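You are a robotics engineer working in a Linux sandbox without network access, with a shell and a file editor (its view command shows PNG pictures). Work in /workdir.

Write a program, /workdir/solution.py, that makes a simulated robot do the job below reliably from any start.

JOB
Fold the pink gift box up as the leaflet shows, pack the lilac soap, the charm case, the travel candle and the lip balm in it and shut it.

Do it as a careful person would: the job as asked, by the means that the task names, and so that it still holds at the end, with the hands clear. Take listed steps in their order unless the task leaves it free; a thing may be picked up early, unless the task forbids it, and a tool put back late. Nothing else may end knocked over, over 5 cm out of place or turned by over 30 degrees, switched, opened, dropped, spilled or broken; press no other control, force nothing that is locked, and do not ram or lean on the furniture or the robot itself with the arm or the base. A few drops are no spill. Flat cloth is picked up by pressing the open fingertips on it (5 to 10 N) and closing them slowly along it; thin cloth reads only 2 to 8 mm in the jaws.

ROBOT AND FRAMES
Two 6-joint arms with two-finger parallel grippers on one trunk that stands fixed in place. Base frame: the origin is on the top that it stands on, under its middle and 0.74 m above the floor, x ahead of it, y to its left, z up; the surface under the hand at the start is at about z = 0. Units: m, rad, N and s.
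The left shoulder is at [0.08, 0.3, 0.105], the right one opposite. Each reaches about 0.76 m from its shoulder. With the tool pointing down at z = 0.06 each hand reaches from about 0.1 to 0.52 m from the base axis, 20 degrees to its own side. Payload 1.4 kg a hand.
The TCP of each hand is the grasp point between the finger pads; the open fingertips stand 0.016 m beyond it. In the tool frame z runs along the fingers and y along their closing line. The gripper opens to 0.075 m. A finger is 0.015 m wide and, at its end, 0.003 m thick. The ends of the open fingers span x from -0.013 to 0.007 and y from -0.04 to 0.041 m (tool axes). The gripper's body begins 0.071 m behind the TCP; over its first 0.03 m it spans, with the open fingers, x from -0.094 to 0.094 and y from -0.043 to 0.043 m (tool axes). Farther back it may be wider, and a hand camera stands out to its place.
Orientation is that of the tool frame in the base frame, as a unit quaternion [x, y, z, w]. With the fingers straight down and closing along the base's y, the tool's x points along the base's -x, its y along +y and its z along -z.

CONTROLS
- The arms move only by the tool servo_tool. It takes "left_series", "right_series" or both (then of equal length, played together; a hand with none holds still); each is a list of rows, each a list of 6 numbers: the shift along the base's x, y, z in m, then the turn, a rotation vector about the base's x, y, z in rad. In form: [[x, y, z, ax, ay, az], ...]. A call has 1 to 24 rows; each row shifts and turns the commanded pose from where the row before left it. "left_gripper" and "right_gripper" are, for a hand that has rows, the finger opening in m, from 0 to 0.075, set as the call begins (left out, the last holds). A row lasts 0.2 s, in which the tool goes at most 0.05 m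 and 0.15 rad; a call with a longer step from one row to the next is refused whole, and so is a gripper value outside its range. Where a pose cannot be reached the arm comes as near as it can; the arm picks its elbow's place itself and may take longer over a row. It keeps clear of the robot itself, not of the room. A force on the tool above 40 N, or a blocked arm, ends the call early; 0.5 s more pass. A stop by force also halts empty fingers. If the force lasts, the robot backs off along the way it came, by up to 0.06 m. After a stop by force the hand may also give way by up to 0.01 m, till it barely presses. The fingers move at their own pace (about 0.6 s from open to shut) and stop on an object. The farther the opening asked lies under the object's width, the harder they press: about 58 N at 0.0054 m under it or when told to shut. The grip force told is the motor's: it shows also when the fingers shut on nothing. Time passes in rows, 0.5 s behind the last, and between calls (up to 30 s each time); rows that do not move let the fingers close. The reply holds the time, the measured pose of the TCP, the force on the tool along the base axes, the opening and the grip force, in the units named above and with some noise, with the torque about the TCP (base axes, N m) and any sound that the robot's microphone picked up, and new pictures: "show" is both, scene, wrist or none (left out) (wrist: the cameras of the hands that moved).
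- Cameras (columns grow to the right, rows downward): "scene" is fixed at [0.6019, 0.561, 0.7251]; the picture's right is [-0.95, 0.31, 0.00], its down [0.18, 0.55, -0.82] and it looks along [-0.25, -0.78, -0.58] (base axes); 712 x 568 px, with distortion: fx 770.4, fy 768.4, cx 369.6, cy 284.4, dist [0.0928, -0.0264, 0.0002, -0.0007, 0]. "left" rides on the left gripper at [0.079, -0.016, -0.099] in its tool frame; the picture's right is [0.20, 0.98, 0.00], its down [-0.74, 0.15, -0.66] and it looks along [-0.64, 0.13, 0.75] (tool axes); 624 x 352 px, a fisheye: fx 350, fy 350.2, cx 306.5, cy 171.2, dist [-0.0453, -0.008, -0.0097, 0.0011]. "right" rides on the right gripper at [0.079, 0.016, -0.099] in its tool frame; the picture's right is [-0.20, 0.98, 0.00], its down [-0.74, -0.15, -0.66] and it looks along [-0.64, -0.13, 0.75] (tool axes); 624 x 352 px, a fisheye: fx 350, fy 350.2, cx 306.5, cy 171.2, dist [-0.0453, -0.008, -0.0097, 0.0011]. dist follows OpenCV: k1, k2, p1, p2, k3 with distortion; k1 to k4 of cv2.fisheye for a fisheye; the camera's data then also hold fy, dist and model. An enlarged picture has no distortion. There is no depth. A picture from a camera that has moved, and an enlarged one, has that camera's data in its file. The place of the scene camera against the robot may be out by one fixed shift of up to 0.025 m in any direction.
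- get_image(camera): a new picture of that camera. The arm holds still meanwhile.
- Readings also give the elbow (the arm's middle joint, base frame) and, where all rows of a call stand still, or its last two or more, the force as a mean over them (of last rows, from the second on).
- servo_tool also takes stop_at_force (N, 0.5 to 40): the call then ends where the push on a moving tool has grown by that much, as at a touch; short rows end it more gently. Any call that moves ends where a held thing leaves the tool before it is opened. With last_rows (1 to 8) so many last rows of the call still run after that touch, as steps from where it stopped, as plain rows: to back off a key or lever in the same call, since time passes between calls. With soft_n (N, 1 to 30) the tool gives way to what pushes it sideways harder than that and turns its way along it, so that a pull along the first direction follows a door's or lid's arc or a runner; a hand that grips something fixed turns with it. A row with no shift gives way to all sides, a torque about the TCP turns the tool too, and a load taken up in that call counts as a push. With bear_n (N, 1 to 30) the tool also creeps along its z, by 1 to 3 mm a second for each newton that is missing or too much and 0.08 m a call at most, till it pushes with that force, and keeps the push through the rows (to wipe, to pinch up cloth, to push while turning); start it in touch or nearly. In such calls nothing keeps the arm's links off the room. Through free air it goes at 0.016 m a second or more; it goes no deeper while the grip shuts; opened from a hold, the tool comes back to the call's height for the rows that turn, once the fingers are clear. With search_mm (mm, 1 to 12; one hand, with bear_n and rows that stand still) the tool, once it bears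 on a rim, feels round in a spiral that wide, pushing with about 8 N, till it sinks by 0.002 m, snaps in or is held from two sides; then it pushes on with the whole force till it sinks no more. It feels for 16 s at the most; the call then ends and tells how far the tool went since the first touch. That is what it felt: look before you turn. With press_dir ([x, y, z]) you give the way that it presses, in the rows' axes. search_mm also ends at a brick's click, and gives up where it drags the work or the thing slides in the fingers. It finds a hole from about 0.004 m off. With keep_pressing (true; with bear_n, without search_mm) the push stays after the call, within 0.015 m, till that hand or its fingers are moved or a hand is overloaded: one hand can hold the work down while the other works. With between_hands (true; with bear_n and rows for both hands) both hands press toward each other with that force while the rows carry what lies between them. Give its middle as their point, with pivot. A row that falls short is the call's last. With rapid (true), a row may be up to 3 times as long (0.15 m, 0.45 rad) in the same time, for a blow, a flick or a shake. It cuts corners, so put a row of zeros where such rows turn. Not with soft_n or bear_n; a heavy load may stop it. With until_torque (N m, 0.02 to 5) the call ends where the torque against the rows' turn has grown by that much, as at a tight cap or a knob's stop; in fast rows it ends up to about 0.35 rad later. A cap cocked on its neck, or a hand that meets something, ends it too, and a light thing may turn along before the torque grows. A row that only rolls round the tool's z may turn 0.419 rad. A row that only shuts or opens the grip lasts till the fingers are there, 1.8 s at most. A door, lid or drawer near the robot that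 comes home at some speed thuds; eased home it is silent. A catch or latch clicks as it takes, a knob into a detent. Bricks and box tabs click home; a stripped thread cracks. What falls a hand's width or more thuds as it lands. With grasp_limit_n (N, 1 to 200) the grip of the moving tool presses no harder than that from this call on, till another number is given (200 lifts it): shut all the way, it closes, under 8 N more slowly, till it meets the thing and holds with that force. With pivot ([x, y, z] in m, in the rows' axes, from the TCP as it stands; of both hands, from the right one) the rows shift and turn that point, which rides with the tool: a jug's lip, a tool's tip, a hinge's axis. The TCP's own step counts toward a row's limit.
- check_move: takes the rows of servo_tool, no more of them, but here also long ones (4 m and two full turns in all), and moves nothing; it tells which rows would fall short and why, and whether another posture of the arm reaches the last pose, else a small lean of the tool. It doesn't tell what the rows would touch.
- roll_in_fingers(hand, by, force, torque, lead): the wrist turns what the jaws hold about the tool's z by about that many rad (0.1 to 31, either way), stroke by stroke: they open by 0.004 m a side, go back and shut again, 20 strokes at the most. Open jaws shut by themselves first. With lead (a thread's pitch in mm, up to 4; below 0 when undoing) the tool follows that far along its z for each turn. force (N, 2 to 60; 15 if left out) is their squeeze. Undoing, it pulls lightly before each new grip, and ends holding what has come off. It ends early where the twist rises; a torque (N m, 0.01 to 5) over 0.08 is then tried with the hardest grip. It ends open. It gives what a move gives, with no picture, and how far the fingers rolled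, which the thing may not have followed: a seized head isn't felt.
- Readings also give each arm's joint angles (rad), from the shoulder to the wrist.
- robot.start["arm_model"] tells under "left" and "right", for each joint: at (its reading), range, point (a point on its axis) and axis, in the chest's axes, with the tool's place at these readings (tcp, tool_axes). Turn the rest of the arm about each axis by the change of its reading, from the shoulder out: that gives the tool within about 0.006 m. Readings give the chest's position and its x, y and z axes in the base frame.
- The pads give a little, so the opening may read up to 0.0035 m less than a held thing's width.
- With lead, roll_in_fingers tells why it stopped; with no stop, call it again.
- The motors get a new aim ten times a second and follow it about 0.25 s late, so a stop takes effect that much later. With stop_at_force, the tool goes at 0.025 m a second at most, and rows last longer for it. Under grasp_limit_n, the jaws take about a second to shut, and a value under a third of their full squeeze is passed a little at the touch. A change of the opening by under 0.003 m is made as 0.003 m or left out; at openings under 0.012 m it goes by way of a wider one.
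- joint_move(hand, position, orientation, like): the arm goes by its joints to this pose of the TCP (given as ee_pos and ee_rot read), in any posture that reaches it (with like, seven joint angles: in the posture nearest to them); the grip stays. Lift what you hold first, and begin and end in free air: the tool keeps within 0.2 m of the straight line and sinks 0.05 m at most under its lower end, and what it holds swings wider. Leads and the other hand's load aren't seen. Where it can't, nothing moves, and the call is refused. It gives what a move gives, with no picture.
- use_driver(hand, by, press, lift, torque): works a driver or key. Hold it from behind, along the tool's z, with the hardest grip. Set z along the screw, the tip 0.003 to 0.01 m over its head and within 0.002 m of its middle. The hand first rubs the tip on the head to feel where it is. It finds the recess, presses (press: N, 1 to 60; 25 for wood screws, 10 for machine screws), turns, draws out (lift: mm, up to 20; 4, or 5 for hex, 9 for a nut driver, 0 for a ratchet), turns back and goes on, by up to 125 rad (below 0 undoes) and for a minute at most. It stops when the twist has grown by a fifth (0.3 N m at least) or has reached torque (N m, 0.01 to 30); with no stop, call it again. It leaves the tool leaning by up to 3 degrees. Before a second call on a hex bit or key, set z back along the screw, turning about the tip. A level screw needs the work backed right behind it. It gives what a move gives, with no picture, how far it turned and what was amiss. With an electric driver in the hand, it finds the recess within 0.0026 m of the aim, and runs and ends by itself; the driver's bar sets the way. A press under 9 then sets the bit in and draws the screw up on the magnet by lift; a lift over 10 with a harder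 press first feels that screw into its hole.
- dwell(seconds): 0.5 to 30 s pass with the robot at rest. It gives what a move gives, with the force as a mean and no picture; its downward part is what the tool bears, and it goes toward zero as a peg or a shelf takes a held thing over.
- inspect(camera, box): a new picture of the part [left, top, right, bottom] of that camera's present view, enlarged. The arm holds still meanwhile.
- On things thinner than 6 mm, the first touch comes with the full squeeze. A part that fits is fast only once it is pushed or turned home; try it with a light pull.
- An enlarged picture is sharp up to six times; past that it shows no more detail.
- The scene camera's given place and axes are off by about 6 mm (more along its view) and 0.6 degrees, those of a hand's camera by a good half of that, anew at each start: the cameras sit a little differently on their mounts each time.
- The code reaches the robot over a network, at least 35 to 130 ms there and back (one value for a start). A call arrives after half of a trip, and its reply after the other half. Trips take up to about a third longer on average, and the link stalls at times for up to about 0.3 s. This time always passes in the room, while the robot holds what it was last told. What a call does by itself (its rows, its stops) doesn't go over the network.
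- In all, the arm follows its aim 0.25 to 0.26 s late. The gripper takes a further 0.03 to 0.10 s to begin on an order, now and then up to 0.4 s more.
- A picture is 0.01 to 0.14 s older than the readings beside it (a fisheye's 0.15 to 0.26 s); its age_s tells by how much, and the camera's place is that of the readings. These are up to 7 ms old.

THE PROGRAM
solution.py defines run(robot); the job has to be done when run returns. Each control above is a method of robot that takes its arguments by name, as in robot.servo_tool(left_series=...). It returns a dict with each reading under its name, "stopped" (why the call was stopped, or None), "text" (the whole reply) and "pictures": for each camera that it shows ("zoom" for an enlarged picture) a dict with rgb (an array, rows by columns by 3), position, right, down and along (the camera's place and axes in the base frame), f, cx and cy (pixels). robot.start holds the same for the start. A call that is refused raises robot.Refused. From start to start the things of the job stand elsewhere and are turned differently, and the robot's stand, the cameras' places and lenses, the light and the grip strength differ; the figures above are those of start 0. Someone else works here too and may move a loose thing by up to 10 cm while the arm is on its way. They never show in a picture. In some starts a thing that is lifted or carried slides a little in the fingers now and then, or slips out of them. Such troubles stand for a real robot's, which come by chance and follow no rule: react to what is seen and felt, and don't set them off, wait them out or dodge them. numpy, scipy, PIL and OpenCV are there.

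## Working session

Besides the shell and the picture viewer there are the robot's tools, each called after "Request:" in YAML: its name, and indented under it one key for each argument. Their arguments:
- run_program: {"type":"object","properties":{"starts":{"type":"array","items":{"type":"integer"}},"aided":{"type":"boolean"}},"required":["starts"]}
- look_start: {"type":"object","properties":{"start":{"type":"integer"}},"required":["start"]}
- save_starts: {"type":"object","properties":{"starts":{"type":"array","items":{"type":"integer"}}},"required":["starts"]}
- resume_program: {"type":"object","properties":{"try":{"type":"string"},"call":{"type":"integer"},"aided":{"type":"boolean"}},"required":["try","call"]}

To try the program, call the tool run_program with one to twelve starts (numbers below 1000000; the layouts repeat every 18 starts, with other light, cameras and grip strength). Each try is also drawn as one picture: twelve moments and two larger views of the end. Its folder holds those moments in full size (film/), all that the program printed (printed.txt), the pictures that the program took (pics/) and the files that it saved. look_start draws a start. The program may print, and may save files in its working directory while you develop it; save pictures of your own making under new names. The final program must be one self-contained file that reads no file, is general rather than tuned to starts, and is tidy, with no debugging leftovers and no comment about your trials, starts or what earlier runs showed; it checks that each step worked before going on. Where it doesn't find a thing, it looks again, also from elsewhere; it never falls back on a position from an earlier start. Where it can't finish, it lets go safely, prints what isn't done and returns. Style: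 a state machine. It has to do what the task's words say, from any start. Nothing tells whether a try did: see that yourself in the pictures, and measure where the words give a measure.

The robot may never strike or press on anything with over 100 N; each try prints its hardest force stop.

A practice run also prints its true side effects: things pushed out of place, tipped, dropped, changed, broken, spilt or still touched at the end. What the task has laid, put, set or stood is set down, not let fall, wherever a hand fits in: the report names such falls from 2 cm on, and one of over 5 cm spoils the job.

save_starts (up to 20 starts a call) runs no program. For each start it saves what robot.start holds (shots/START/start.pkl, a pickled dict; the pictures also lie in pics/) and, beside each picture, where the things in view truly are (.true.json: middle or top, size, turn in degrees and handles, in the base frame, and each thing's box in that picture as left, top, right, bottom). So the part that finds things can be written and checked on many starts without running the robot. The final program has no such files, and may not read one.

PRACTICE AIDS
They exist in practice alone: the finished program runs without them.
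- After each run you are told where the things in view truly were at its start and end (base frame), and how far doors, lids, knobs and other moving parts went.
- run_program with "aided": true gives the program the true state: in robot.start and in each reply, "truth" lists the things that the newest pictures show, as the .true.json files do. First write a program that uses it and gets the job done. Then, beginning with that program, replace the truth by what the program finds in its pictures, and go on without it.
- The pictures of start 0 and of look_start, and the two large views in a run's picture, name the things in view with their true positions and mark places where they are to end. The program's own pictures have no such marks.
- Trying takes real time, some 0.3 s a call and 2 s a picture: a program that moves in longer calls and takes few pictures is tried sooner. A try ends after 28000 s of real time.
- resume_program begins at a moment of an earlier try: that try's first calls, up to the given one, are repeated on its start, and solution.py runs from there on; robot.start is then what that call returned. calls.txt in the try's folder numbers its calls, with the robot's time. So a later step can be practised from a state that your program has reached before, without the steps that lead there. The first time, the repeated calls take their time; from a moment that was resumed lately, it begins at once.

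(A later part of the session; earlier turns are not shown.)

```bash
cd /workdir && cat src/a_geom.py src/b_box.py src/c_view.py
```

```text
"""Folds the pink gift box, packs the four gifts into it and shuts it."""
import cv2
import numpy as np
from scipy.spatial.transform import Rotation

# ---------------------------------------------------------------- geometry
# Poses are 4 x 4 matrices. Angles are in degrees, except for the arms' joints.

rad, deg, norm, invert = np.radians, np.degrees, np.linalg.norm, np.linalg.inv
X, Y, Z = np.eye(3)
ORIGIN = np.zeros(3)


class Trouble(Exception):
    """A step did not go as intended."""


def vec(*values):
    return np.array(values, float)


def unit(v):
    return v / norm(v)


def wrap(angle):
    return (angle + 180.0) % 360.0 - 180.0


def bearing(v):
    return deg(np.arctan2(v[1], v[0]))


def turn(vector):
    return cv2.Rodrigues(np.asarray(vector, float))[0]


def about(axis, angle):
    return turn(axis * rad(angle))


def pose(position, axes=np.eye(3)):
    matrix = np.eye(4)
    matrix[:3, :3], matrix[:3, 3] = axes, position
    return matrix


def apply(matrix, points):
    return points @ matrix[:3, :3].T + matrix[:3, 3]


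def motion(six, centre):
    """The pose change for a shift and a rotation vector about a centre."""
    axes = turn(six[3:])
    return pose(centre - axes @ centre + six[:3], axes)


def twists(axes, centre):
    """Shifts along three axes and turns about them at a centre, as columns about the origin."""
    return np.block([[axes, np.cross(centre, axes.T).T], [np.zeros((3, 3)), axes]])


def difference(a, b):
    """The shift and rotation vector that lead from pose a to pose b."""
    return np.r_[b[:3, 3] - a[:3, 3], Rotation.from_matrix(b[:3, :3] @ a[:3, :3].T).as_rotvec()]


def blend(a, b, share):
    return motion(share * difference(a, b), a[:3, 3]) @ a


def shares(amount):
    """Even fractions up to 1, as many as the amount rounded up."""
    count = max(1, int(np.ceil(amount)))
    return np.arange(1, count + 1) / count


def tool_axes(along, camera_side, lean=0.0):
    """Fingers along one direction, the camera toward another, the hand leaning toward it."""
    z = unit(along)
    x = unit(camera_side - z * (z @ camera_side))
    return np.stack([x, np.cross(z, x), z], 1) @ about(Y, -lean)


# ---------------------------------------------------------------- arm model

HANDS = {"left": 1, "right": -1}
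OTHER = {"left": "right", "right": "left"}
JOINT_LOW = vec(-2.58, -1.536, 0.035, -1.536, -1.536, -2.059)
JOINT_HIGH = vec(2.58, 2.059, 3.054, 1.536, 1.536, 2.059)
JOINT_STIFFNESS = vec(80, 80, 80, 10, 10, 10)
FLANGE = np.array([[0, 0, 1], [0, 1, 0], [-1, 0, 0.0]])
HAND_CAMERA = vec(0.079, 0, -0.099)
TIP = 0.016
OPEN = 0.075


def shoulder(hand):
    return vec(0.06, 0.3 * HANDS[hand], 0.105)


def forward(hand, q):
    """The tool's pose for six joint angles, and the joints' twists about the origin."""
    links = [(Z, (0.02, 0, 0)), (Y, (0, 0, 0.264)), (Y, (0.245, 0, 0.06)),
             (Y, (0.074, 0, 0)), (Z, (0, 0, 0)), (X, (0.1663, 0, -0.044))]
    point, axes, joints = shoulder(hand), np.eye(3), []
    for (axis, link), angle in zip(links, q - vec(0, 0, np.pi / 2, 0, 0, 0)):
        joints.append((point, axes @ axis))
        axes = axes @ turn(axis * angle)
        point = point + axes @ link
    points, spins = (np.array(a) for a in zip(*joints))
    return pose(point, axes @ FLANGE), np.hstack([np.cross(points, spins), spins]).T


def inverse(hand, tool):
    """Joint angles for a tool pose; beyond the arm's length the elbow comes out straight."""
    wrist = apply(tool, vec(-0.044, 0, -0.1663)) - shoulder(hand)
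    swing = np.arctan2(wrist[1], wrist[0])
    m = turn(-swing * Z) @ tool[:3, :3] @ FLANGE.T
    pitch = (np.arctan2(-m[2, 0], m[0, 0]) + 1.5) % (2 * np.pi) - 1.5
    r = np.hypot(wrist[0], wrist[1]) - 0.02 - 0.074 * np.cos(pitch)
    z = wrist[2] + 0.074 * np.sin(pitch)
    upper, fore = 0.264, np.hypot(0.245, 0.06)
    bend = np.arccos(np.clip((r * r + z * z - upper**2 - fore**2) / (2 * upper * fore), -1, 1))
    lift = np.arctan2(r, z) - np.arctan2(fore * np.sin(bend), upper + fore * np.cos(bend))
    elbow = bend + np.arctan2(0.06, 0.245)
    return vec(swing, lift, elbow, pitch - lift - elbow + np.pi / 2,
               np.arcsin(np.clip(m[1, 0], -1, 1)), np.arctan2(-m[1, 2], m[1, 1]))


def slack(q):
    """How far the joints are from their ends and from a straight elbow."""
    return min(np.min(q - JOINT_LOW), np.min(JOINT_HIGH - q), q[2] - 0.5)


def fingertip(point, axes, offset=0.0):
    """The tool pose that has a fingertip, so far along the closing line, at a point."""
    return pose(point - axes @ vec(0, offset, TIP), axes)


# ---------------------------------------------------------------- box model
# Box frame: origin in the middle of the base, x toward the front wall, z up.
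# "+" and "-" name the panels on its +y and -y side. Outlines are in mm, flat.

CARD = 0.003
TAG = {1: "+", -1: "-"}


class Panel:
    """A convex piece of card that hinges on its parent; `cuts` are its free edges."""

    def __init__(self, parent, hinge, outward, outline, cuts):
        self.parent = parent
        self.hinge = vec(*hinge, 0) / 1000
        self.outward = vec(*outward, 0)
        self.axis = np.cross(self.outward, Z)
        self.outline = np.array([(u, v, 0) for u, v in outline]) / 1000
        steps = np.roll(self.outline, -1, 0) - self.outline
        self.normals = np.cross(steps, Z) / norm(steps, axis=1)[:, None]
        self.normals *= np.sign(self.normals[0] @ (self.outline[0] - self.outline.mean(0)))
        self.bounds = np.sum(self.outline * self.normals, 1)
        self.rim = np.reshape([(self.outline[i] + steps[i] * share, self.normals[i])
                               for i in cuts for share in shares(norm(steps[i]) / 0.005)[:-1]],
                              (-1, 2, 3))


def across(near, far, near_half, far_half):
    return [(near, -near_half), (near, near_half), (far, far_half), (far, -far_half)]


def make_panels():
    panels = {
        "base": Panel(None, (0, 0), (1, 0), across(-66.6, 66.7, 91.5, 91.5), []),
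        "front": Panel("base", (66.7, 0), (1, 0), across(66.7, 109.7, 92, 92), [1, 3]),
        "top": Panel("front", (109.7, 0), (1, 0), across(109.7, 116.4, 88, 88), []),
        "inner": Panel("top", (116.4, 0), (1, 0), across(116.4, 156.6, 88.4, 85.4), [1, 2, 3]),
        "back": Panel("base", (-66.6, 0), (-1, 0), across(-66.6, -109.3, 91, 91), [1, 3]),
        "lid": Panel("back", (-109.3, 0), (-1, 0), across(-109.3, -232.3, 87, 87), []),
        "tuck": Panel("lid", (-232.3, 0), (-1, 0), across(-232.3, -267, 82, 70), [1, 2, 3]),
    }
    for s, tag in TAG.items():
        shapes = {
            "side": ("base", (0, 91.5), (0, 1),
                     [(-63.2, 91.5), (63.2, 91.5), (63.2, 134.7), (-63.2, 134.7)], [2]),
            "front ear": ("side" + tag, (63.2, 113.8), (1, 0),
                          [(63.2, 132.7), (63.2, 94.4), (117.8, 94.4), (117.8, 123), (98, 132.7)],
                          [1, 2, 3, 4]),
            "back ear": ("side" + tag, (-63.2, 113.8), (-1, 0),
                         [(-63.2, 132.7), (-63.2, 94), (-112, 94), (-112, 123), (-95, 132.7)],
                         [1, 2, 3, 4]),
            "wing": ("lid", (-171.4, 86.7), (0, 1),
                     [(-227, 87), (-115, 87), (-119, 96), (-129, 106), (-141, 115),
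                      (-155, 121.2), (-213, 121.2)], [1, 2, 3, 4, 5, 6]),
        }
        for name, (parent, hinge, outward, outline, cuts) in shapes.items():
            panels[name + tag] = Panel(parent, (hinge[0], s * hinge[1]),
                                       (outward[0], s * outward[1]),
                                       [(u, s * v) for u, v in outline], cuts)
    return panels


def hangs_on(name, crease):
    return name is not None and (name == crease or hangs_on(PANELS[name].parent, crease))


PANELS = make_panels()
CREASES = list(PANELS)[1:]
RIM_HANGS = np.array([[hangs_on(name, crease) for crease in CREASES]
                      for name, panel in PANELS.items() for _ in panel.rim])


def lying(x, y, heading):
    return pose((x, y, CARD / 2), about(Z, heading))


class Box:
    """The pose of the box, the angle of each crease, and the frames of its panels."""

    def __init__(self, place, angles=()):
        self.place, self.centre, self.heading = place, place[:3, 3], bearing(place[:, 0])
        self.angles = {**dict.fromkeys(CREASES, 0.0), **dict(angles)}
        self.frames = {"base": place}
        for name in CREASES:
            panel = PANELS[name]
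            fold = motion(np.r_[ORIGIN, panel.axis * rad(self.angles[name])], panel.hinge)
            self.frames[name] = self.frames[panel.parent] @ fold

    def folded(self, angles):
        return Box(self.place, {**self.angles, **angles})

    def placed(self, place):
        return Box(place, self.angles)

    def raised(self, height):
        return self.placed(pose(height * Z) @ self.place)

    def stages(self, goal):
        """Small steps from this state to another."""
        change = {name: goal.angles[name] - self.angles[name] for name in CREASES}
        step = difference(self.place, goal.place)
        amount = max(norm(step[:3]) / 0.04, norm(step[3:]) / 0.14,
                     max(abs(a) for a in change.values()) / 8)
        return [Box(blend(self.place, goal.place, share),
                    {name: self.angles[name] + share * change[name] for name in CREASES})
                for share in shares(amount)]

    def hinge(self, name):
        """A point on a crease, and its direction."""
        frame, panel = self.frames[name], PANELS[name]
        return apply(frame, panel.hinge), frame[:3, :3] @ panel.axis

    def corners(self):
        return np.concatenate([apply(self.frames[n], p.outline) for n, p in PANELS.items()])

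    def rim(self):
        """Points on all cut edges, with the outward direction and the panel's normal at each."""
        parts = []
        for name, frame in self.frames.items():
            points, outward = np.moveaxis(PANELS[name].rim @ frame[:3, :3].T, 1, 0)
            parts.append([points + frame[:3, 3], outward, np.zeros_like(points) + frame[:3, 2]])
        return np.concatenate(parts, 1)

    def hides(self, eye, points):
        """Which of the points lie behind some panel as seen from the eye."""
        hidden = np.zeros(len(points), bool)
        for name, frame in self.frames.items():
            panel, back = PANELS[name], invert(frame)
            start, ends = apply(back, eye), apply(back, points)
            crossing = ends[:, 2] * np.sign(start[2]) < -CARD / 4
            share = start[2] / np.where(crossing, start[2] - ends[:, 2], 1.0)
            hits = start + share[:, None] * (ends - start)
            hidden |= crossing & ((hits @ panel.normals.T - panel.bounds).max(1) < CARD / 2)
        return hidden


# ---------------------------------------------------------------- pictures

TABLE_TINT = vec(0.93, 1.0, 0.86)


class View:
    """A picture with its camera, and the colour classes that the searches use."""

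    def __init__(self, name, picture, joints=None, balance=None):
        self.name, self.lens, self.joints = name, picture, joints
        self.given = pose(picture["position"],
                          np.array([picture["right"], picture["down"], picture["along"]]).T)
        self.camera = self.given
        rgb = cv2.GaussianBlur(np.asarray(picture["rgb"], np.float32), (0, 0), 0.8) + 2
        self.height, self.width = rgb.shape[:2]
        ratio = rgb / rgb[..., 1:2]
        green = ((ratio[..., 0] < 0.99) & (ratio[..., 0] > 0.8) & (ratio[..., 2] < 0.97)
                 & (rgb[..., 1] > 70))
        self.balance = np.ones(3) if balance is None else balance
        if green.mean() > 0.05:
            self.balance = TABLE_TINT / np.median(ratio[green], 0)
        self.rgb = rgb * self.balance.astype(np.float32)
        r, g, b = np.moveaxis(self.rgb, 2, 0)
        self.light = (r + g + b) / 3
        self.red, self.blue = np.log(r / g), np.log(b / g)
        self.pink = self.red - np.abs(self.blue - 0.02)
        self.blush = r - g - np.abs(b - 1.02 * g)

    @property
    def eye(self):
        return self.camera[:3, 3]

    def project(self, points):
        x, y, z = np.moveaxis((points - self.eye) @ self.camera[:3, :3], -1, 0)
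        model, k = self.lens.get("model"), self.lens.get("dist")
        if model == "fisheye":
            r = np.hypot(x, y) + 1e-9
            t = np.minimum(np.arctan2(r, z), 1.35)
            scale = t * np.polyval([k[3], k[2], k[1], k[0], 1], t * t) / r
            x, y = x * scale, y * scale
        else:
            x, y = x / np.maximum(z, 1e-3), y / np.maximum(z, 1e-3)
            if model:
                r2 = np.minimum(x * x + y * y, 1.0)
                scale = np.polyval([k[4], k[1], k[0], 1], r2)
                x, y = (x * scale + 2 * k[2] * x * y + k[3] * (r2 + 2 * x * x),
                        y * scale + 2 * k[3] * x * y + k[2] * (r2 + 2 * y * y))
        return np.stack([self.lens["f"] * x + self.lens["cx"],
                         self.lens.get("fy", self.lens["f"]) * y + self.lens["cy"]], -1)

    def inside(self, pixels, border=2):
        return np.all((pixels > border) & (pixels < vec(self.width, self.height) - 1 - border), -1)

    @staticmethod
    def read(image, pixels):
        return cv2.remap(image, pixels.astype(np.float32), None, cv2.INTER_LINEAR)

    def match_rim(self, box, reach):
        """Pairs the box's cut edges with the ends of pink found within `reach` pixels of them.

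        Gives the rim indices, the side of the card that faces the camera, the edges' normals
        and the pixels found, and then the indices of all rim points that ought to show.
        """
        points, outward, normal = box.rim()
        sight = self.eye - points
        facing = np.sum(sight * normal, 1) / norm(sight, axis=1)
        face = np.sign(facing)[:, None] * CARD / 2
        near = points + face * normal
        pixels = self.project(near)
        along = self.project(near + 0.001 * np.cross(outward, normal)) - pixels
        out = along[:, ::-1] * (1, -1) / (norm(along, axis=1)[:, None] + 1e-9)
        spread = np.sum((self.project(near + 0.001 * outward) - pixels) * out, 1)
        out *= np.sign(spread)[:, None]
        cut = np.sum((self.project(points - face * normal) - pixels) * out, 1)
        due = np.flatnonzero(self.inside(pixels, 5) & (np.abs(facing) > 0.12)
                             & ~box.hides(self.eye, near))
        if not len(due):
            return due, face[due], out[due], pixels[due], due
        pixels, out, cut = pixels[due, None], out[due, None], cut[due, None, None]
        steps = np.arange(-reach, reach + 0.1, 0.5 if reach < 12 else 1.0)
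        line = pixels + out * steps[None, :, None]
        before, beyond = line - 2.5 * out, line + (3 + np.maximum(cut, 0)) * out
        fall = self.read(self.blush, line - out) - self.read(self.blush, line + out)
        ground = self.read(self.pink, beyond)
        good = ((self.read(self.pink, before) > 0.17)
                & (fall > 0.22 * self.read(self.blush, before))
                & (fall >= np.roll(fall, 1, 1)) & (fall > np.roll(fall, -1, 1))
                & ((ground < -0.07) | ((ground > 0.17) & (cut[..., 0] > 1)))
                & (self.read(self.light, beyond) > 0.5 * self.read(self.light, before))
                & self.inside(before) & self.inside(beyond))
        good[:, [0, -1]] = False
        rows = np.flatnonzero(good.any(1))
        best = np.argmin(np.where(good, np.abs(steps), np.inf), 1)[rows]
        low, mid, high = (fall[rows, best + k] for k in (-1, 0, 1))
        shift = (steps[1] - steps[0]) * 0.5 * (low - high) / (low - 2 * mid + high)
        out = out[rows, 0]
        return due[rows], face[due[rows]], out, line[rows, best] + shift[:, None] * out, due

    def rim_error(self, box, match):
        """How many pixels each paired edge is off, and how that changes as the edge moves."""
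        index, face, out, found, _ = match
        points, _, normal = box.rim()[:, index]
        points = points + face * normal
        pixels = self.project(points)
        slope = np.stack([np.sum((self.project(points + 1e-4 * axis) - pixels) * out, 1)
                          for axis in (X, Y, Z)], 1) / 1e-4
        return np.sum((pixels - found) * out, 1), np.hstack([slope, np.cross(points, slope)])
```

```bash
cd /workdir && cat src/d_track.py src/f_arms.py
```

```text
# ---------------------------------------------------------------- tracking

def six(shift, angle):
    return np.r_[[shift] * 3, [rad(angle)] * 3]


class Tracker:
    """A Kalman filter over the box's state and the errors of the arms and cameras.

    Each arm has offsets of its joints, of its foot and of its camera's mount. Each picture has
    a small error of its own as well.
    """

    SLOTS = {"left": slice(0, 18), "right": slice(18, 36), "scene": slice(36, 42)}
    PICTURE, PLACE, FOLDS = slice(42, 48), slice(48, 54), slice(54, 68)

    def __init__(self):
        arm = np.r_[rad(vec(0.7, 1, 2, 2, 2, 3)), six(0.002, 0.3), six(0.002, 0.25)]
        self.errors = np.zeros(48)
        self.spread = np.diag(np.r_[arm, arm, six(0.012, 0.5), np.ones(26)] ** 2)
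        self.box = None

    def foot(self, hand):
        return motion(self.errors[self.SLOTS[hand]][6:12], shoulder(hand))

    def tool(self, hand, joints):
        """Where the tool truly is at these joint readings."""
        return self.foot(hand) @ forward(hand, joints + self.errors[self.SLOTS[hand]][:6])[0]

    def joints(self, hand, tool):
        """The joint readings at which the tool truly has this pose."""
        return inverse(hand, invert(self.foot(hand)) @ tool) - self.errors[self.SLOTS[hand]][:6]

    def correct(self, view):
        """Sets the view's true camera pose; gives the camera's twist for each error."""
        slot, columns = self.SLOTS[view.name], np.zeros((6, 48))
        errors = self.errors[slot]
        if view.name == "scene":
            view.camera = motion(errors, view.given[:3, 3]) @ view.given
            columns[:, slot] = twists(np.eye(3), view.eye)
        else:
            hand, tool = view.name, self.tool(view.name, view.joints)
            mount = invert(forward(hand, view.joints)[0]) @ view.given
            view.camera = tool @ motion(errors[12:], HAND_CAMERA) @ mount
            columns[:, slot] = np.hstack([forward(hand, view.joints + errors[:6])[1],
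                                          twists(np.eye(3), shoulder(hand)),
                                          twists(tool[:3, :3], view.eye)])
        columns[:, self.PICTURE] = twists(np.eye(3), view.eye)
        view.camera = motion(self.errors[self.PICTURE], view.eye) @ view.camera
        return columns

    def forget(self, slot, deviations):
        self.spread[slot, :] = self.spread[:, slot] = 0
        self.spread[slot, slot] = np.diag(np.square(deviations))

    def expect(self, box, shift=0.008, loose=(), lifted=False):
        """Starts anew from where the box ought to be; the `loose` creases are in doubt."""
        self.box = box
        rise, tilt = (0.01, 0.1) if lifted else (0.0004, 0.004)
        self.forget(self.PLACE, vec(shift, shift, rise, tilt, tilt, 8 * shift))
        self.forget(self.FOLDS, rad([20 if name in loose else 2 if abs(box.angles[name]) > 5
                                     else 0.5 for name in CREASES]))

    def shift_state(self, box, errors, change):
        self.errors = errors + change[:48]
        self.box = Box(motion(change[self.PLACE], box.centre) @ box.place,
                       zip(CREASES, list(box.angles.values()) + deg(change[self.FOLDS])))

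    def fit(self, view, reaches=(24, 16, 10, 6, 4, 3)):
        """Fits the box's edges to a picture; gives the share of them that was found."""
        self.forget(self.PICTURE, six(0.0012, 0.25))
        box, errors, change = self.box, self.errors, np.zeros(68)
        prior = weight = invert(self.spread)
        for reach in reaches:
            columns = self.correct(view)
            match = view.match_rim(self.box, reach)
            if len(match[0]) < 25:
                self.box, self.errors = box, errors
                self.correct(view)
                return 0.0
            miss, slope = view.rim_error(self.box, match)
            points, axes = np.moveaxis([self.box.hinge(name) for name in CREASES], 1, 0)
            creases = np.hstack([np.cross(points, axes), axes]).T
            rows = np.hstack([-slope @ columns, slope @ twists(np.eye(3), self.box.centre),
                              slope @ creases * RIM_HANGS[match[0]]])
            miss = miss - rows @ change
            for _ in range(5):
                trust = 1 / (1 + ((miss + rows @ change) * 4 / reach) ** 2) / (reach / 3) ** 2
                weight = prior + rows.T @ (rows * trust[:, None])
                change = np.linalg.solve(weight, -rows.T @ (trust * miss))
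            self.shift_state(box, errors, change)
        self.correct(view)
        self.errors[self.PICTURE] = 0
        self.spread = invert(weight)
        return len(match[0]) / len(match[4])


# ---------------------------------------------------------------- arm motion

HAND_HULL = np.array([(0, -0.04, TIP), (0, 0.04, TIP), (-0.095, -0.05, -0.055),
                      (-0.095, 0.05, -0.055), (0.01, -0.06, -0.06), (0.01, 0.06, -0.06),
                      (0.1, 0, -0.08)])


class Arms:
    """Moves the arms along paths of joint readings, made from true poses."""

    def __init__(self, robot, tracker):
        self.robot, self.tracker = robot, tracker
        self.reply = robot.dwell(seconds=0.5)
        self.aim = {hand: self.joints(hand) for hand in HANDS}

    def joints(self, hand):
        axes = Rotation.from_quat(self.reply[hand + "_ee_rot"]).as_matrix()
        return inverse(hand, pose(self.reply[hand + "_ee_pos"], axes))

    def tool(self, hand):
        return self.tracker.tool(hand, self.joints(hand))

    def width(self, hand):
        return self.reply[hand + "_grip_width"]

    def ease(self, hand, *tools):
        """The least slack of the joints over these poses; below 0, one is out of reach."""
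        return min(slack(self.tracker.joints(hand, tool)) for tool in tools)

    def solve(self, hand, tool, force=ORIGIN, torque=ORIGIN):
        """Joint aims for a pose, set beyond it so that the soft joints push with a force."""
        q = self.tracker.joints(hand, tool)
        wrench = np.r_[force, np.cross(apply(tool, TIP * Z), force) + torque]
        q = q + wrench @ forward(hand, q)[1] / JOINT_STIFFNESS
        if slack(q) < -0.03:
            raise Trouble(f"the {hand} hand cannot reach its goal")
        return np.clip(q, JOINT_LOW, JOINT_HIGH)

    def play(self, paths, grips=None, pace=0.03, rest=0, **options):
        """Runs paths of joint aims, the hands in step, at `pace` metres a row at most."""
        count = max(len(path) for path in paths.values())
        rows = {hand: [] for hand in paths}
        for i in range(count):
            legs = {hand: (self.aim[hand], path[min(i, len(path) - 1)])
                    for hand, path in paths.items()}
            amount = max(self.rows_needed(hand, *leg, pace) for hand, leg in legs.items())
            for hand, (start, end) in legs.items():
                rows[hand] += self.steps(hand, start, end, amount).tolist()
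                self.aim[hand] = end
        orders = {hand + "_gripper": float(width) for hand, width in (grips or {}).items()}
        rows = {hand + "_series": part + [[0.0] * 6] * rest for hand, part in rows.items()}
        for i in range(0, max(len(part) for part in rows.values()), 24):
            self.reply = self.robot.servo_tool(
                **{key: part[i:i + 24] for key, part in rows.items()}, **orders, **options)
            orders = {}
            if self.reply["stopped"] or "out of reach" in self.reply["text"]:
                paths = {**{hand: [q] for hand, q in self.aim.items()}, **paths}
                self.aim = {hand: self.joints(hand) for hand in HANDS}
                reason = self.reply["stopped"] or "an arm fell short of its path"
                if "left the tool" not in reason or count > 1:
                    raise Trouble(reason)
                return self.play(paths, grips, pace, rest)

    @staticmethod
    def steps(hand, start, end, amount):
        tools = [forward(hand, start + share * (end - start))[0] for share in (0, *shares(amount))]
        return np.array([difference(a, b) for a, b in zip(tools, tools[1:])])

    def rows_needed(self, hand, start, end, pace):
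        steps = self.steps(hand, start, end, np.abs(end - start).sum() / 0.15)
        return len(steps) * max(norm(steps[:, :3], axis=1).max() / pace,
                                norm(steps[:, 3:], axis=1).max() / 0.147)

    def line(self, hand, tool, force=ORIGIN):
        """Joint aims along the straight way from where the tool is to a pose."""
        start = self.tool(hand)
        step = difference(start, tool)
        return [self.solve(hand, blend(start, tool, share), force * (share == 1))
                for share in shares(max(norm(step[:3]) / 0.055, norm(step[3:]) / 0.28))]

    def move(self, hand, tool, grip=None, force=ORIGIN, **options):
        self.play({hand: self.line(hand, tool, force)},
                  None if grip is None else {hand: grip}, **options)

    def grip(self, grips):
        self.play({hand: [self.aim[hand]] for hand in grips}, grips)

    def settle(self, goals):
        """Makes up for the joints' friction, so that the tools come to rest at their goals."""
        for _ in range(2):
            if all(norm(difference(self.tool(hand), tool)[:3]) < 0.002
                   for hand, tool in goals.items()):
                return
            aims = {hand: self.aim[hand] + np.clip(self.solve(hand, tool) - self.joints(hand),
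                                                   -0.03, 0.03) for hand, tool in goals.items()}
            self.play({hand: [np.clip(q, JOINT_LOW, JOINT_HIGH)] for hand, q in aims.items()})

    def route(self, hand, end, height):
        """Joint aims up, across and down to a posture, the hand keeping above a height."""
        start, path = self.joints(hand), []
        for share in (0, *shares(np.abs(end - start).max() / 0.42)):
            tool = self.tracker.tool(hand, start + share * (end - start))
            lack = max(0.0, height - apply(tool, HAND_HULL)[:, 2].min())
            if share or lack:
                q = self.tracker.joints(hand, pose(lack * Z) @ tool)
                path.append(np.clip(q, JOINT_LOW, JOINT_HIGH))
        return path + [end] * bool(lack)

    def travel(self, goals, grips=None, height=0.08, rest=0):
        self.play({hand: self.route(hand, self.solve(hand, tool), height)
                   for hand, tool in goals.items()}, grips, 0.048, rest)
```

```bash
cd /workdir && cat src/g_bench.py src/h_job.py
```

```text
# ---------------------------------------------------------------- handling the box

LOOKOUT = vec(-0.2, -0.03, 1.85, 1.15, -1.03, -1.7)
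STAND_BY = vec(-0.05, 0.1, 1.65, 1.2, 0, 0)


def mirrored(hand, posture):
    return posture * vec(HANDS[hand], 1, 1, 1, HANDS[hand], HANDS[hand])


def edge_grip(name, radius, camera_side, offset, lean):
    """A grip across a flap's free edge: the flap, and the tool's pose on the flat blank."""
    panel = PANELS[name]
    return name, pose(panel.hinge + radius * panel.outward + offset * camera_side,
                      tool_axes(-panel.outward, camera_side, lean))


def on(box, grip):
    return box.frames[grip[0]] @ grip[1]


class Bench:
    """Looking at the box, holding it down, gripping its flaps and moving them."""

    def __init__(self, robot):
        self.robot, self.tracker = robot, Tracker()
        self.arms = Arms(robot, self.tracker)
        self.grips, self.balance = {}, {}

    @property
    def box(self):
        return self.tracker.box

    def picture(self, camera):
        joints = self.arms.joints(camera) if camera in HANDS else None
        view = View(camera, self.robot.get_image(camera=camera)["pictures"][camera], joints,
                    self.balance.get(camera))
        self.balance[camera] = view.balance
        self.tracker.correct(view)
        return view

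    def glance(self, hand):
        return self.tracker.fit(self.picture(hand))

    def pose_arms(self, hands, posture):
        self.arms.play({hand: self.arms.route(hand, mirrored(hand, posture), self.clearance())
                        for hand in hands}, dict.fromkeys(hands, OPEN), 0.048, rest=1)

    def look(self, *hands):
        self.pose_arms(hands, LOOKOUT)
        for hand in hands:
            self.glance(hand)

    def clearance(self):
        return max(0.06, self.box.corners()[:, 2].max() + 0.025)

    def stand_by(self, hand):
        self.pose_arms([hand], STAND_BY)

    def pressing(self, hand, point, tilt=12):
        along = about(X, -tilt * HANDS[hand]) @ -Z
        return fingertip(point, tool_axes(along, about(Z, -15 * HANDS[hand]) @ -X, 10))

    def press(self, spots, force=6.0, tilt=12):
        """Sets the shut fingers on points of flat card and keeps them pressing."""
        tools = {hand: self.pressing(hand, point, tilt) for hand, point in spots.items()}
        self.arms.travel({hand: pose(0.02 * Z) @ tool for hand, tool in tools.items()},
                         dict.fromkeys(tools, 0), self.clearance())
        self.arms.play({hand: [self.arms.solve(hand, tool), self.arms.solve(hand, tool, -force * Z)]
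                        for hand, tool in tools.items()}, pace=0.015)

    def rise(self, *hands, height=0.05, grip=None):
        """Takes the load off the hands and lifts them straight up."""
        self.arms.play({hand: [self.arms.joints(hand)]
                        + self.arms.line(hand, pose(height * Z) @ self.arms.tool(hand))
                        for hand in hands}, grip and dict.fromkeys(hands, grip))

    def drag(self, spots, place, force=6.0):
        """Slides the blank to a place under fingertips that press on it."""
        self.press(spots, force)
        stages, paths = self.box.stages(self.box.placed(place)), {}
        for hand, spot in spots.items():
            points = [spot] + [apply(box.place @ invert(self.box.place), spot) for box in stages]
            paths[hand] = [self.arms.solve(hand, self.pressing(hand, end),
                                           force * (0.55 * (end - start) / (norm(end - start) + 1e-3) - Z))
                           for start, end in zip(points, points[1:])]
        self.arms.play(paths, pace=0.02)
        self.rise(*spots, height=0.03)
        self.tracker.expect(stages[-1], 0.02)

    def take(self, grips, shape, opening=0.044, run_in=0.04, sink=0.0):
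        """Slides open jaws over the edges of low flaps, as they lie in `shape`."""
        tools = {hand: pose(-sink * Z) @ on(shape, grip) for hand, grip in grips.items()}
        ready = {hand: pose(run_in * shape.place[:3, :3] @ PANELS[grips[hand][0]].outward) @ tool
                 for hand, tool in tools.items()}
        self.arms.travel(ready, dict.fromkeys(grips, opening), self.clearance())
        self.arms.settle(ready)
        self.arms.play({hand: self.arms.line(hand, tool) for hand, tool in tools.items()},
                       pace=0.02)

    def take_from_above(self, hand, grip, opening=0.04):
        """Grips an upright flap."""
        tool = on(self.box, grip)
        self.arms.travel({hand: tool @ pose(-0.05 * Z)}, {hand: opening}, self.clearance())
        self.arms.move(hand, tool, pace=0.02)
        self.clamp({hand: grip}, self.box)

    def clamp(self, grips, shape):
        """Shuts the jaws on flaps, and checks that there is card between them."""
        self.arms.play({hand: [self.arms.solve(hand, on(shape, grip))]
                        for hand, grip in grips.items()}, dict.fromkeys(grips, 0), rest=2)
        self.grips.update(grips)
        self.tracker.expect(shape)
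        self.check_grips()

    def check_grips(self):
        for hand, (name, _) in self.grips.items():
            if self.arms.width(hand) < 0.001:
                raise Trouble(f"the {hand} hand does not hold the {name} panel")

    def guide(self, *goals, pace=0.03, **loads):
        """Takes the box through these states by the flaps that the hands hold."""
        stages = [box for start, goal in zip((self.box, *goals), goals)
                  for box in start.stages(goal)]
        loads = {**dict.fromkeys(HANDS, ("base", 0)), **loads}
        self.arms.play({hand: [self.arms.solve(hand, on(box, grip),
                                               loads[hand][1] * box.frames[loads[hand][0]][:3, 2])
                               for box in stages]
                        for hand, grip in self.grips.items()}, pace=pace)
        self.tracker.expect(goals[-1])
        self.check_grips()

    def release(self, hand, opening=0.04, way=0.04):
        """Takes the load off the jaws, opens them and draws them off the flap."""
        name, _ = self.grips.pop(hand)
        self.arms.play({hand: [self.arms.joints(hand)]})
        self.arms.grip({hand: opening})
        self.arms.move(hand, self.arms.tool(hand) @ pose(-way * Z))
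        self.tracker.expect(self.box, loose=[name])


# ---------------------------------------------------------------- the job

FRONT_GRIP = "base", fingertip(vec(0.0634, 0, 0.014), tool_axes(-Z, Y, 15))
TUCK_GRIP = edge_grip("tuck", 0.027, Y, 0, 25)


class Job(Bench):

    def carry_gift(self, hand, source, target):
        self.arms.travel({hand: pose(0.05 * Z) @ source}, {hand: OPEN}, self.clearance())
        self.arms.move(hand, source, pace=0.02)
        self.arms.grip({hand: 0})
        self.arms.travel({hand: pose(0.05 * Z) @ target}, height=self.clearance() + 0.01)
        self.arms.settle({hand: pose(0.05 * Z) @ target})
        self.arms.move(hand, target, pace=0.015)
        self.arms.grip({hand: self.arms.width(hand) + 0.009})
        self.rise(hand)

    def centre_blank(self):
        for _ in range(3):
            if abs(self.box.centre[1]) < 0.09:
                break
            hand = "left" if self.box.centre[1] > 0 else "right"
            self.drag({hand: apply(self.box.place, -0.03 * X)},
                      lying(max(self.box.centre[0], 0.28), 0, self.box.heading))
            self.look(*HANDS)
        return "overhang"

    def overhang(self):
        goal = lying(self.edge - 0.022, 0, 0)
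        for _ in range(6):
            miss = difference(self.box.place, goal)
            if abs(miss[0]) + 0.12 * abs(miss[5]) < 0.028 and abs(miss[1]) < 0.03:
                return "fold_sides"
            middle = apply(self.box.place, -0.04 * X)
            self.drag({hand: middle + 0.1 * s * turn(-miss[3:] / 2) @ Y for hand, s in HANDS.items()}, goal)
            self.look(*HANDS)
        raise Trouble("the blank does not come to the table's edge")

    def fold_sides(self):
        grips = {hand: edge_grip("side" + TAG[s], 0.033, -X, -0.088, 22) for hand, s in HANDS.items()}
        shape = self.box.folded({"side+": 25, "side-": 25})
        self.take(grips, shape, sink=0.007)
        self.clamp(grips, shape.raised(0.002))
        for hand, s in HANDS.items():
            side = "side" + TAG[s]
            if s > 0:
                shape = self.box.placed(lying(0.3, 0, 0))
                self.guide(shape.folded({"side+": 65, "side-": 65}).raised(0.002), shape.folded({"side+": 30, "side-": 30}))
            grip = edge_grip(side, 0.04, -X, 0.0, 15)
            self.arms.grip({hand: 0.02})
            self.arms.move(hand, on(self.box, grip))
            self.clamp({hand: grip}, self.box)
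            self.note()
            if s > 0:
                self.arms.grip({"right": 0.02})
                grip = edge_grip("side-", 0.04, -X, 0.0, 15)
                self.arms.move("right", on(self.box, grip))
                self.clamp({"right": grip}, self.box)
            self.guide(self.box.placed(lying(0.3, 0.03 * s, -8 * s)).folded({side: 135}))
            self.guide(self.box.folded({side: 72}))
            self.release(hand)
            self.stand_by(hand)
            self.note()
        self.look(*HANDS)
        return "fold_ears"

    def fold_ear(self, hand, name):
        panel, s = PANELS[name], HANDS[hand]
        grip = name, fingertip(panel.hinge + 0.038 * panel.outward, tool_axes(-s * Y, -panel.outward))
        ease = {a: self.arms.ease(hand, on(self.box.folded({name: a}), grip)) for a in range(0, 121 if name == 'front ear+' else 176, 5)}
        first = min(a for a in ease if ease[a] > 0.15)
        tool = pose(on(self.box, grip)[:3, 3], on(self.box.folded({name: first}), grip)[:3, :3])
        self.arms.travel({hand: tool @ pose(-0.04 * Z)}, {hand: 0.04}, self.clearance())
        self.arms.move(hand, tool, pace=0.02)
        self.clamp({hand: grip}, self.box.folded({name: first}))
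        self.note(tag=first)
        self.guide(self.box.folded({name: max(a for a in ease if ease[a] > 0)}))
        self.note()
        self.guide(self.box.folded({name: 75 if name == 'front ear+' else 95}))
        self.release(hand)
        self.tracker.expect(self.box.folded({name: 85}), 0.015, [name])
        self.look(hand)

    def fold_ears(self):
        for hand, s in HANDS.items():
            self.stand_by(OTHER[hand])
            for end in ("back", "front"):
                self.fold_ear(hand, end + " ear" + TAG[s])
        return "take_front"

    def take_front(self):
        wall = edge_grip("side-", 0.033, -X, 0.04, 28)
        self.take_from_above("right", wall)
        flat = self.box.placed(lying(0.27, 0.05, 70)).folded({"side-": 80})
        tipped = flat.placed(flat.place @ motion(vec(0, 0, 0, rad(-18), 0, 0), 0.11 * Y)).folded({"side-": 75})
        self.guide(flat.raised(0.004), tipped)
        self.note()
        grips = {"left": edge_grip("inner", 0.03, Y, 0.015, 20)}
        shape = flat.folded({"front": 25})
        self.take(grips, shape, run_in=0.05)
        self.guide(flat)
        self.clamp(grips, shape)
        self.note()
        return "raise_front"

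    def raise_front(self):
        self.guide(self.box.folded({"front": 80, "side-": 76}), right=("base", -10), left=("front", 3))
        self.note()
        self.guide(self.box.folded({"side-": 94}), self.box.folded({"side-": 94, "front": 92}), right=("base", -12), left=("front", 3.5))
        self.note()
        self.guide(self.box.folded({"front": 50}), right=("base", -14))
        self.release("left")
        self.note()
        self.glance("left")
        return "roll_front"

    def roll_front(self):
        hand, opening = "left", 0.038
        axes = self.box.place[:3, :3]

        def aim(point, tilt, offset, force, torque=ORIGIN):
            tool = fingertip(point, about(Y, tilt) @ tool_axes(-Z, Y, 15), offset)
            self.want = self.box.place @ tool
            return self.arms.solve(hand, self.box.place @ tool, axes @ force, axes @ torque)

        def push(front, roll, force, gap=0.0):
            top = min(68, max(roll / 2, roll - 12))
            frame = Box(lying(0, 0, 0), {"front": front, "top": top, "inner": roll - top}).frames["inner"]
            return aim(apply(frame, vec(0.142, 0.025, -CARD / 2 - gap)), np.interp(roll, (50, 125), (25, 4)), -opening / 2 - 0.002,
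                       force * frame[:3, 2] - np.interp(roll, (30, 125), (0, 6)) * X)

        def report(n):
            self.note(tag=(n, np.round(axes.T @ difference(self.want, self.arms.tool(hand))[:3] * 1e3).tolist()))
            pass

        start = self.box.angles["front"]
        if start < 30:
            raise Trouble("the front wall is not up")
        self.arms.play({hand: self.arms.route(hand, push(start, 8, 0, 0.03), self.clearance())}, {hand: opening})
        self.arms.play({hand: [push(a, 10, 2.5 * (a - start) / (90 - start)) for a in np.linspace(start, 90, 5)]}, pace=0.02)
        report(0)
        for rolls, force in (((25, 40, 55), 5), ((70, 88), 7), ((78,), 2), ((95,), 7), ((85,), 2), ((105, 125), 7)):
            self.arms.play({hand: [push(90, a, force) for a in rolls]}, pace=0.012)
            report(rolls[-1])
        self.arms.play({"right": [self.arms.solve("right", on(self.box.folded({"side-": 89}), self.grips["right"]), -14 * Z)]})
        report('relax')
        for width, height, load in ((0.03, 0.012, 3), (0.02, 0.019, 0), (0.012, 0.019, 0), (0.006, 0.018, 0)):
            self.arms.play({hand: [aim(vec(0.0682, 0.025, height), 0, width / 2, vec(-3, 0, -load))]}, {hand: width}, 0.012, rest=1)
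            report(width)
        for width, tilt in ((0.006, -3), (0.012, -10)):
            self.arms.play({hand: [aim(vec(0.0585, 0.025, 0.015), tilt, -width / 2, vec(-3, 0, -7), -0.7 * Y)]}, {hand: width}, 0.012, rest=1)
            report(width)
        self.arms.play({hand: [aim(vec(0.0633, 0.025, 0.018), 0, 0, ORIGIN)]}, {hand: 0.035})
        self.note()
        self.rise("left")
        self.note()
        self.tracker.expect(self.box.folded({"front": 90, "top": 85, "inner": 95, "side+": 89, "side-": 89, "front ear+": 90, "front ear-": 90}))
        self.glance("left")
        return "fold_tuck"

    def fold_tuck(self):
        self.release("right", 0.018)
        self.look("right")
        self.take_from_above("left", FRONT_GRIP)
        flat = self.box.placed(lying(0.27, 0.08, 108))
        tipped = flat.placed(flat.place @ motion(vec(0, 0, 0, 0, rad(6), 0), 0.068 * X))
        self.guide(flat.raised(0.003), tipped)
        self.glance("right")
        self.note()
        self.take({"right": TUCK_GRIP}, self.box.folded({"tuck": 20}))
        self.guide(flat)
        self.clamp({"right": TUCK_GRIP}, flat.folded({"tuck": 25, "back": 4}))
        self.note()
        self.guide(self.box.folded({"tuck": 95, "back": 1}), self.box.folded({"tuck": 42, "lid": 8, "back": 66}))
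        self.note()
        self.guide(self.box.folded({"tuck": 52, "lid": 4, "back": 30}))
        self.note()
        self.release("left")
        self.stand_by("left")
        self.guide(self.box.placed(lying(0.15, 0, 180)))
        self.note()
        self.release("right")
        self.look(*HANDS)
        return "fold_wing"

    def fold_wing(self):
        hand = "right" if self.box.angles["wing+"] < 50 else "left"
        name = "wing" + TAG[-HANDS[hand]]
        grips = {hand: edge_grip(name, 0.028, X, -0.015, 20)}
        shape = self.box.folded({name: 20})
        self.stand_by(OTHER[hand])
        self.take(grips, shape, sink=0.006)
        self.clamp(grips, shape)
        self.note()
        self.guide(self.box.placed(lying(0.17, 0, 180 - 12 * HANDS[hand])).folded({name: 135}))
        self.note()
        self.guide(self.box.placed(lying(0.15, 0, 180)).folded({name: 75}))
        self.release(hand)
        self.look(*HANDS)
        return "fold_wing" if hand == "right" else "crease_wings"

    def crease_wings(self):
        opening = 0.036

        def finger(hand, box, inward, height):
            spot = vec(-0.181, -HANDS[hand] * (0.087 - inward), height)
            axes = box.place[:3, :3] @ about(X, 22 * HANDS[hand]) @ tool_axes(-Z, X, 10)
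            return fingertip(apply(box.frames["lid"], spot), axes, HANDS[hand] * opening / 2)

        def push(box, inward, height, squeeze, load):
            self.arms.play({hand: [self.arms.solve(hand, finger(hand, box, inward, height),
                                                   squeeze * s * box.place[:3, 1] - load * Z)]
                            for hand, s in HANDS.items()}, pace=0.015)
            self.note(tag=(inward, squeeze, load))

        self.arms.travel({hand: finger(hand, self.box, -0.032, 0.06) for hand in HANDS}, dict.fromkeys(HANDS, opening), self.clearance())
        flat = self.box.folded({"back": 0, "lid": 0})
        push(self.box, -0.028, 0.021, 0, 0)
        push(self.box, -0.003, 0.021, 1.8, 0)
        push(flat, 0, 0.021, 2, 0)
        push(flat, 0.01, 0.017, 4.5, 2)
        push(flat, 0.025, 0, 4, 7)
        self.rise(*HANDS, height=0.07)
        self.note()
        self.look(*HANDS)
        return "turn_back"

    def turn_back(self):
        self.stand_by("right")
        self.take_from_above("left", edge_grip("wing-", 0.028, X, -0.015, 20))
        self.guide(self.box.placed(lying(0.235, 0.02, 97)).folded({"wing-": 85}))
        self.note()
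        self.release("left")
        self.look("left")
        self.look("right")
        return "pack"

    def pack(self):
        for name, (u, v) in (("lilac soap", (0, 48)), ("charm case", (-5, -57)), ("travel candle", (-33, -8)), ("lip balm", (26, -5))):
            spot, heading = self.locate(name)
            hand = "left" if spot[1] > 0 else "right"
            self.stand_by(OTHER[hand])
            period = 180 if "soap" in name else 90
            toward = bearing(shoulder(hand) - spot)
            side = toward + (heading - toward + period / 2) % period - period / 2
            self.carry_gift(hand, pose(spot, tool_axes(-Z, about(Z, side) @ X)),
                            self.box.place @ pose(vec(u / 1000, v / 1000, 0.026), tool_axes(-Z, HANDS[hand] * X)))
            self.look(hand)
        return "raise_lid"

    def poke(self, point, sense, pitch):
        along = vec(sense * np.cos(rad(pitch)), 0, -np.sin(rad(pitch)))
        return fingertip(point, self.box.place[:3, :3] @ tool_axes(along, Y, 12))

    def raise_lid(self):
        self.stand_by("right")
        self.take_from_above("left", FRONT_GRIP, 0.021)
        self.guide(self.box.placed(lying(0.28, 0.09, 95)))
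        self.look("right")
        self.arms.travel({"right": self.poke(apply(self.box.place, vec(-0.28, 0, 0.012)), 1, 25)}, {"right": 0}, self.clearance())
        self.arms.move("right", self.poke(apply(self.box.place, vec(-0.2, 0, 0.012)), 1, 25), pace=0.02)
        self.note()

        def push(back, lid, pitch, radius):
            frame = self.box.folded({"back": back, "lid": lid}).frames["lid"]
            return self.arms.solve("right", self.poke(apply(frame, vec(-0.109 - radius, 0, -0.003)), 1, pitch), 0.14 / radius * frame[:3, 2])

        self.arms.play({"right": [push(a, 5, 18, 0.085) for a in (20, 35, 50, 65, 80, 90)]}, pace=0.025)
        self.note()
        self.arms.play({"right": [push(70, 0, 18, 0.085)]})
        self.release("left", 0.022, 0.05)
        self.arms.play({"left": [self.arms.solve("left", self.poke(apply(self.box.place, vec(u, 0, z)), -1, pitch))
                                 for u, z, pitch in ((0.1, 0.07, 65), (0.1, 0.04, 40))]})
        self.arms.move("left", self.poke(apply(self.box.place, vec(0.068, 0, 0.028)), -1, 35), 0)
        self.note()
        self.arms.play({"right": [push(90, 5, 18, 0.09), push(90, 20, 25, 0.09), push(90, 35, 35, 0.085), push(90, 50, 45, 0.08), push(90, 60, 50, 0.075)]}, pace=0.02)
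        self.note('zoom')
        self.tracker.expect(self.box.folded({"back": 90, "lid": 60}), loose=["lid"])
        self.arms.play({"left": [self.arms.solve("left", self.poke(apply(self.box.place, vec(u, 0, z)), -1, pitch))
                                 for u, z, pitch in ((0.115, 0.05, 40), (0.115, 0.13, 55))]}, rest=1)
        self.glance("left")
        return "tuck_in"

    def tuck_in(self):
        def push(lid, tuck, pitch, force, gap=0.0):
            frame = self.box.folded({"back": 88, "lid": lid, "tuck": tuck}).frames["tuck"]
            return self.arms.solve("left", self.poke(apply(frame, vec(-0.2543, 0, -0.003 - gap)), -1, pitch), force * frame[:3, 2])

        def backstop(u, force):
            return self.arms.solve("right", self.poke(apply(self.box.place, vec(u, 0, 0.032)), 1, 25), force * self.box.place[:3, 0])

        lid = self.box.angles["back"] + self.box.angles["lid"] - 88
        self.arms.play({"left": [push(lid, 45, 55, 0, 0.025), push(lid + 4, 60, 55, 1.7)]}, pace=0.02)
        self.note()
        self.arms.play({"right": self.arms.line("right", self.poke(apply(self.box.place, vec(-0.1, 0, 0.09)), 1, 30)) + [backstop(-0.1, 0), backstop(-0.07, 1)]}, pace=0.025)
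        self.note()
        for lid, tuck, pitch, force in ((66, 80, 45, 4), (68, 106, 40, 6), (74, 106, 35, 6), (82, 102, 35, 5.5)):
            self.arms.play({"left": [push(lid, tuck, pitch, force)], "right": [backstop(-0.07, force)]}, pace=0.012)
            self.note(tag=(lid, tuck))
        self.note("zoom")
        self.arms.play({"left": [self.arms.solve("left", self.poke(apply(self.box.place, vec(0.075, 0, 0.055)), -1, 35))], "right": [backstop(-0.07, 1)]}, pace=0.012)
        self.note()
        self.arms.play({"left": [self.arms.solve("left", self.poke(apply(self.box.place, vec(u, 0, z)), -1, pitch), -load * Z)
                                 for u, z, pitch, load in ((0.075, 0.085, 55, 0), (0.042, 0.085, 70, 0), (0.042, 0.06, 70, 2), (0.042, 0.044, 70, 6))]}, pace=0.02)
        self.note()
        self.rise("left")
        self.note()
        self.arms.move("right", self.arms.tool("right") @ pose(-0.04 * Z))
        self.note()
        self.look(*HANDS)
        self.note()
        return "done"

    def note(self, *cameras):
        pass
```

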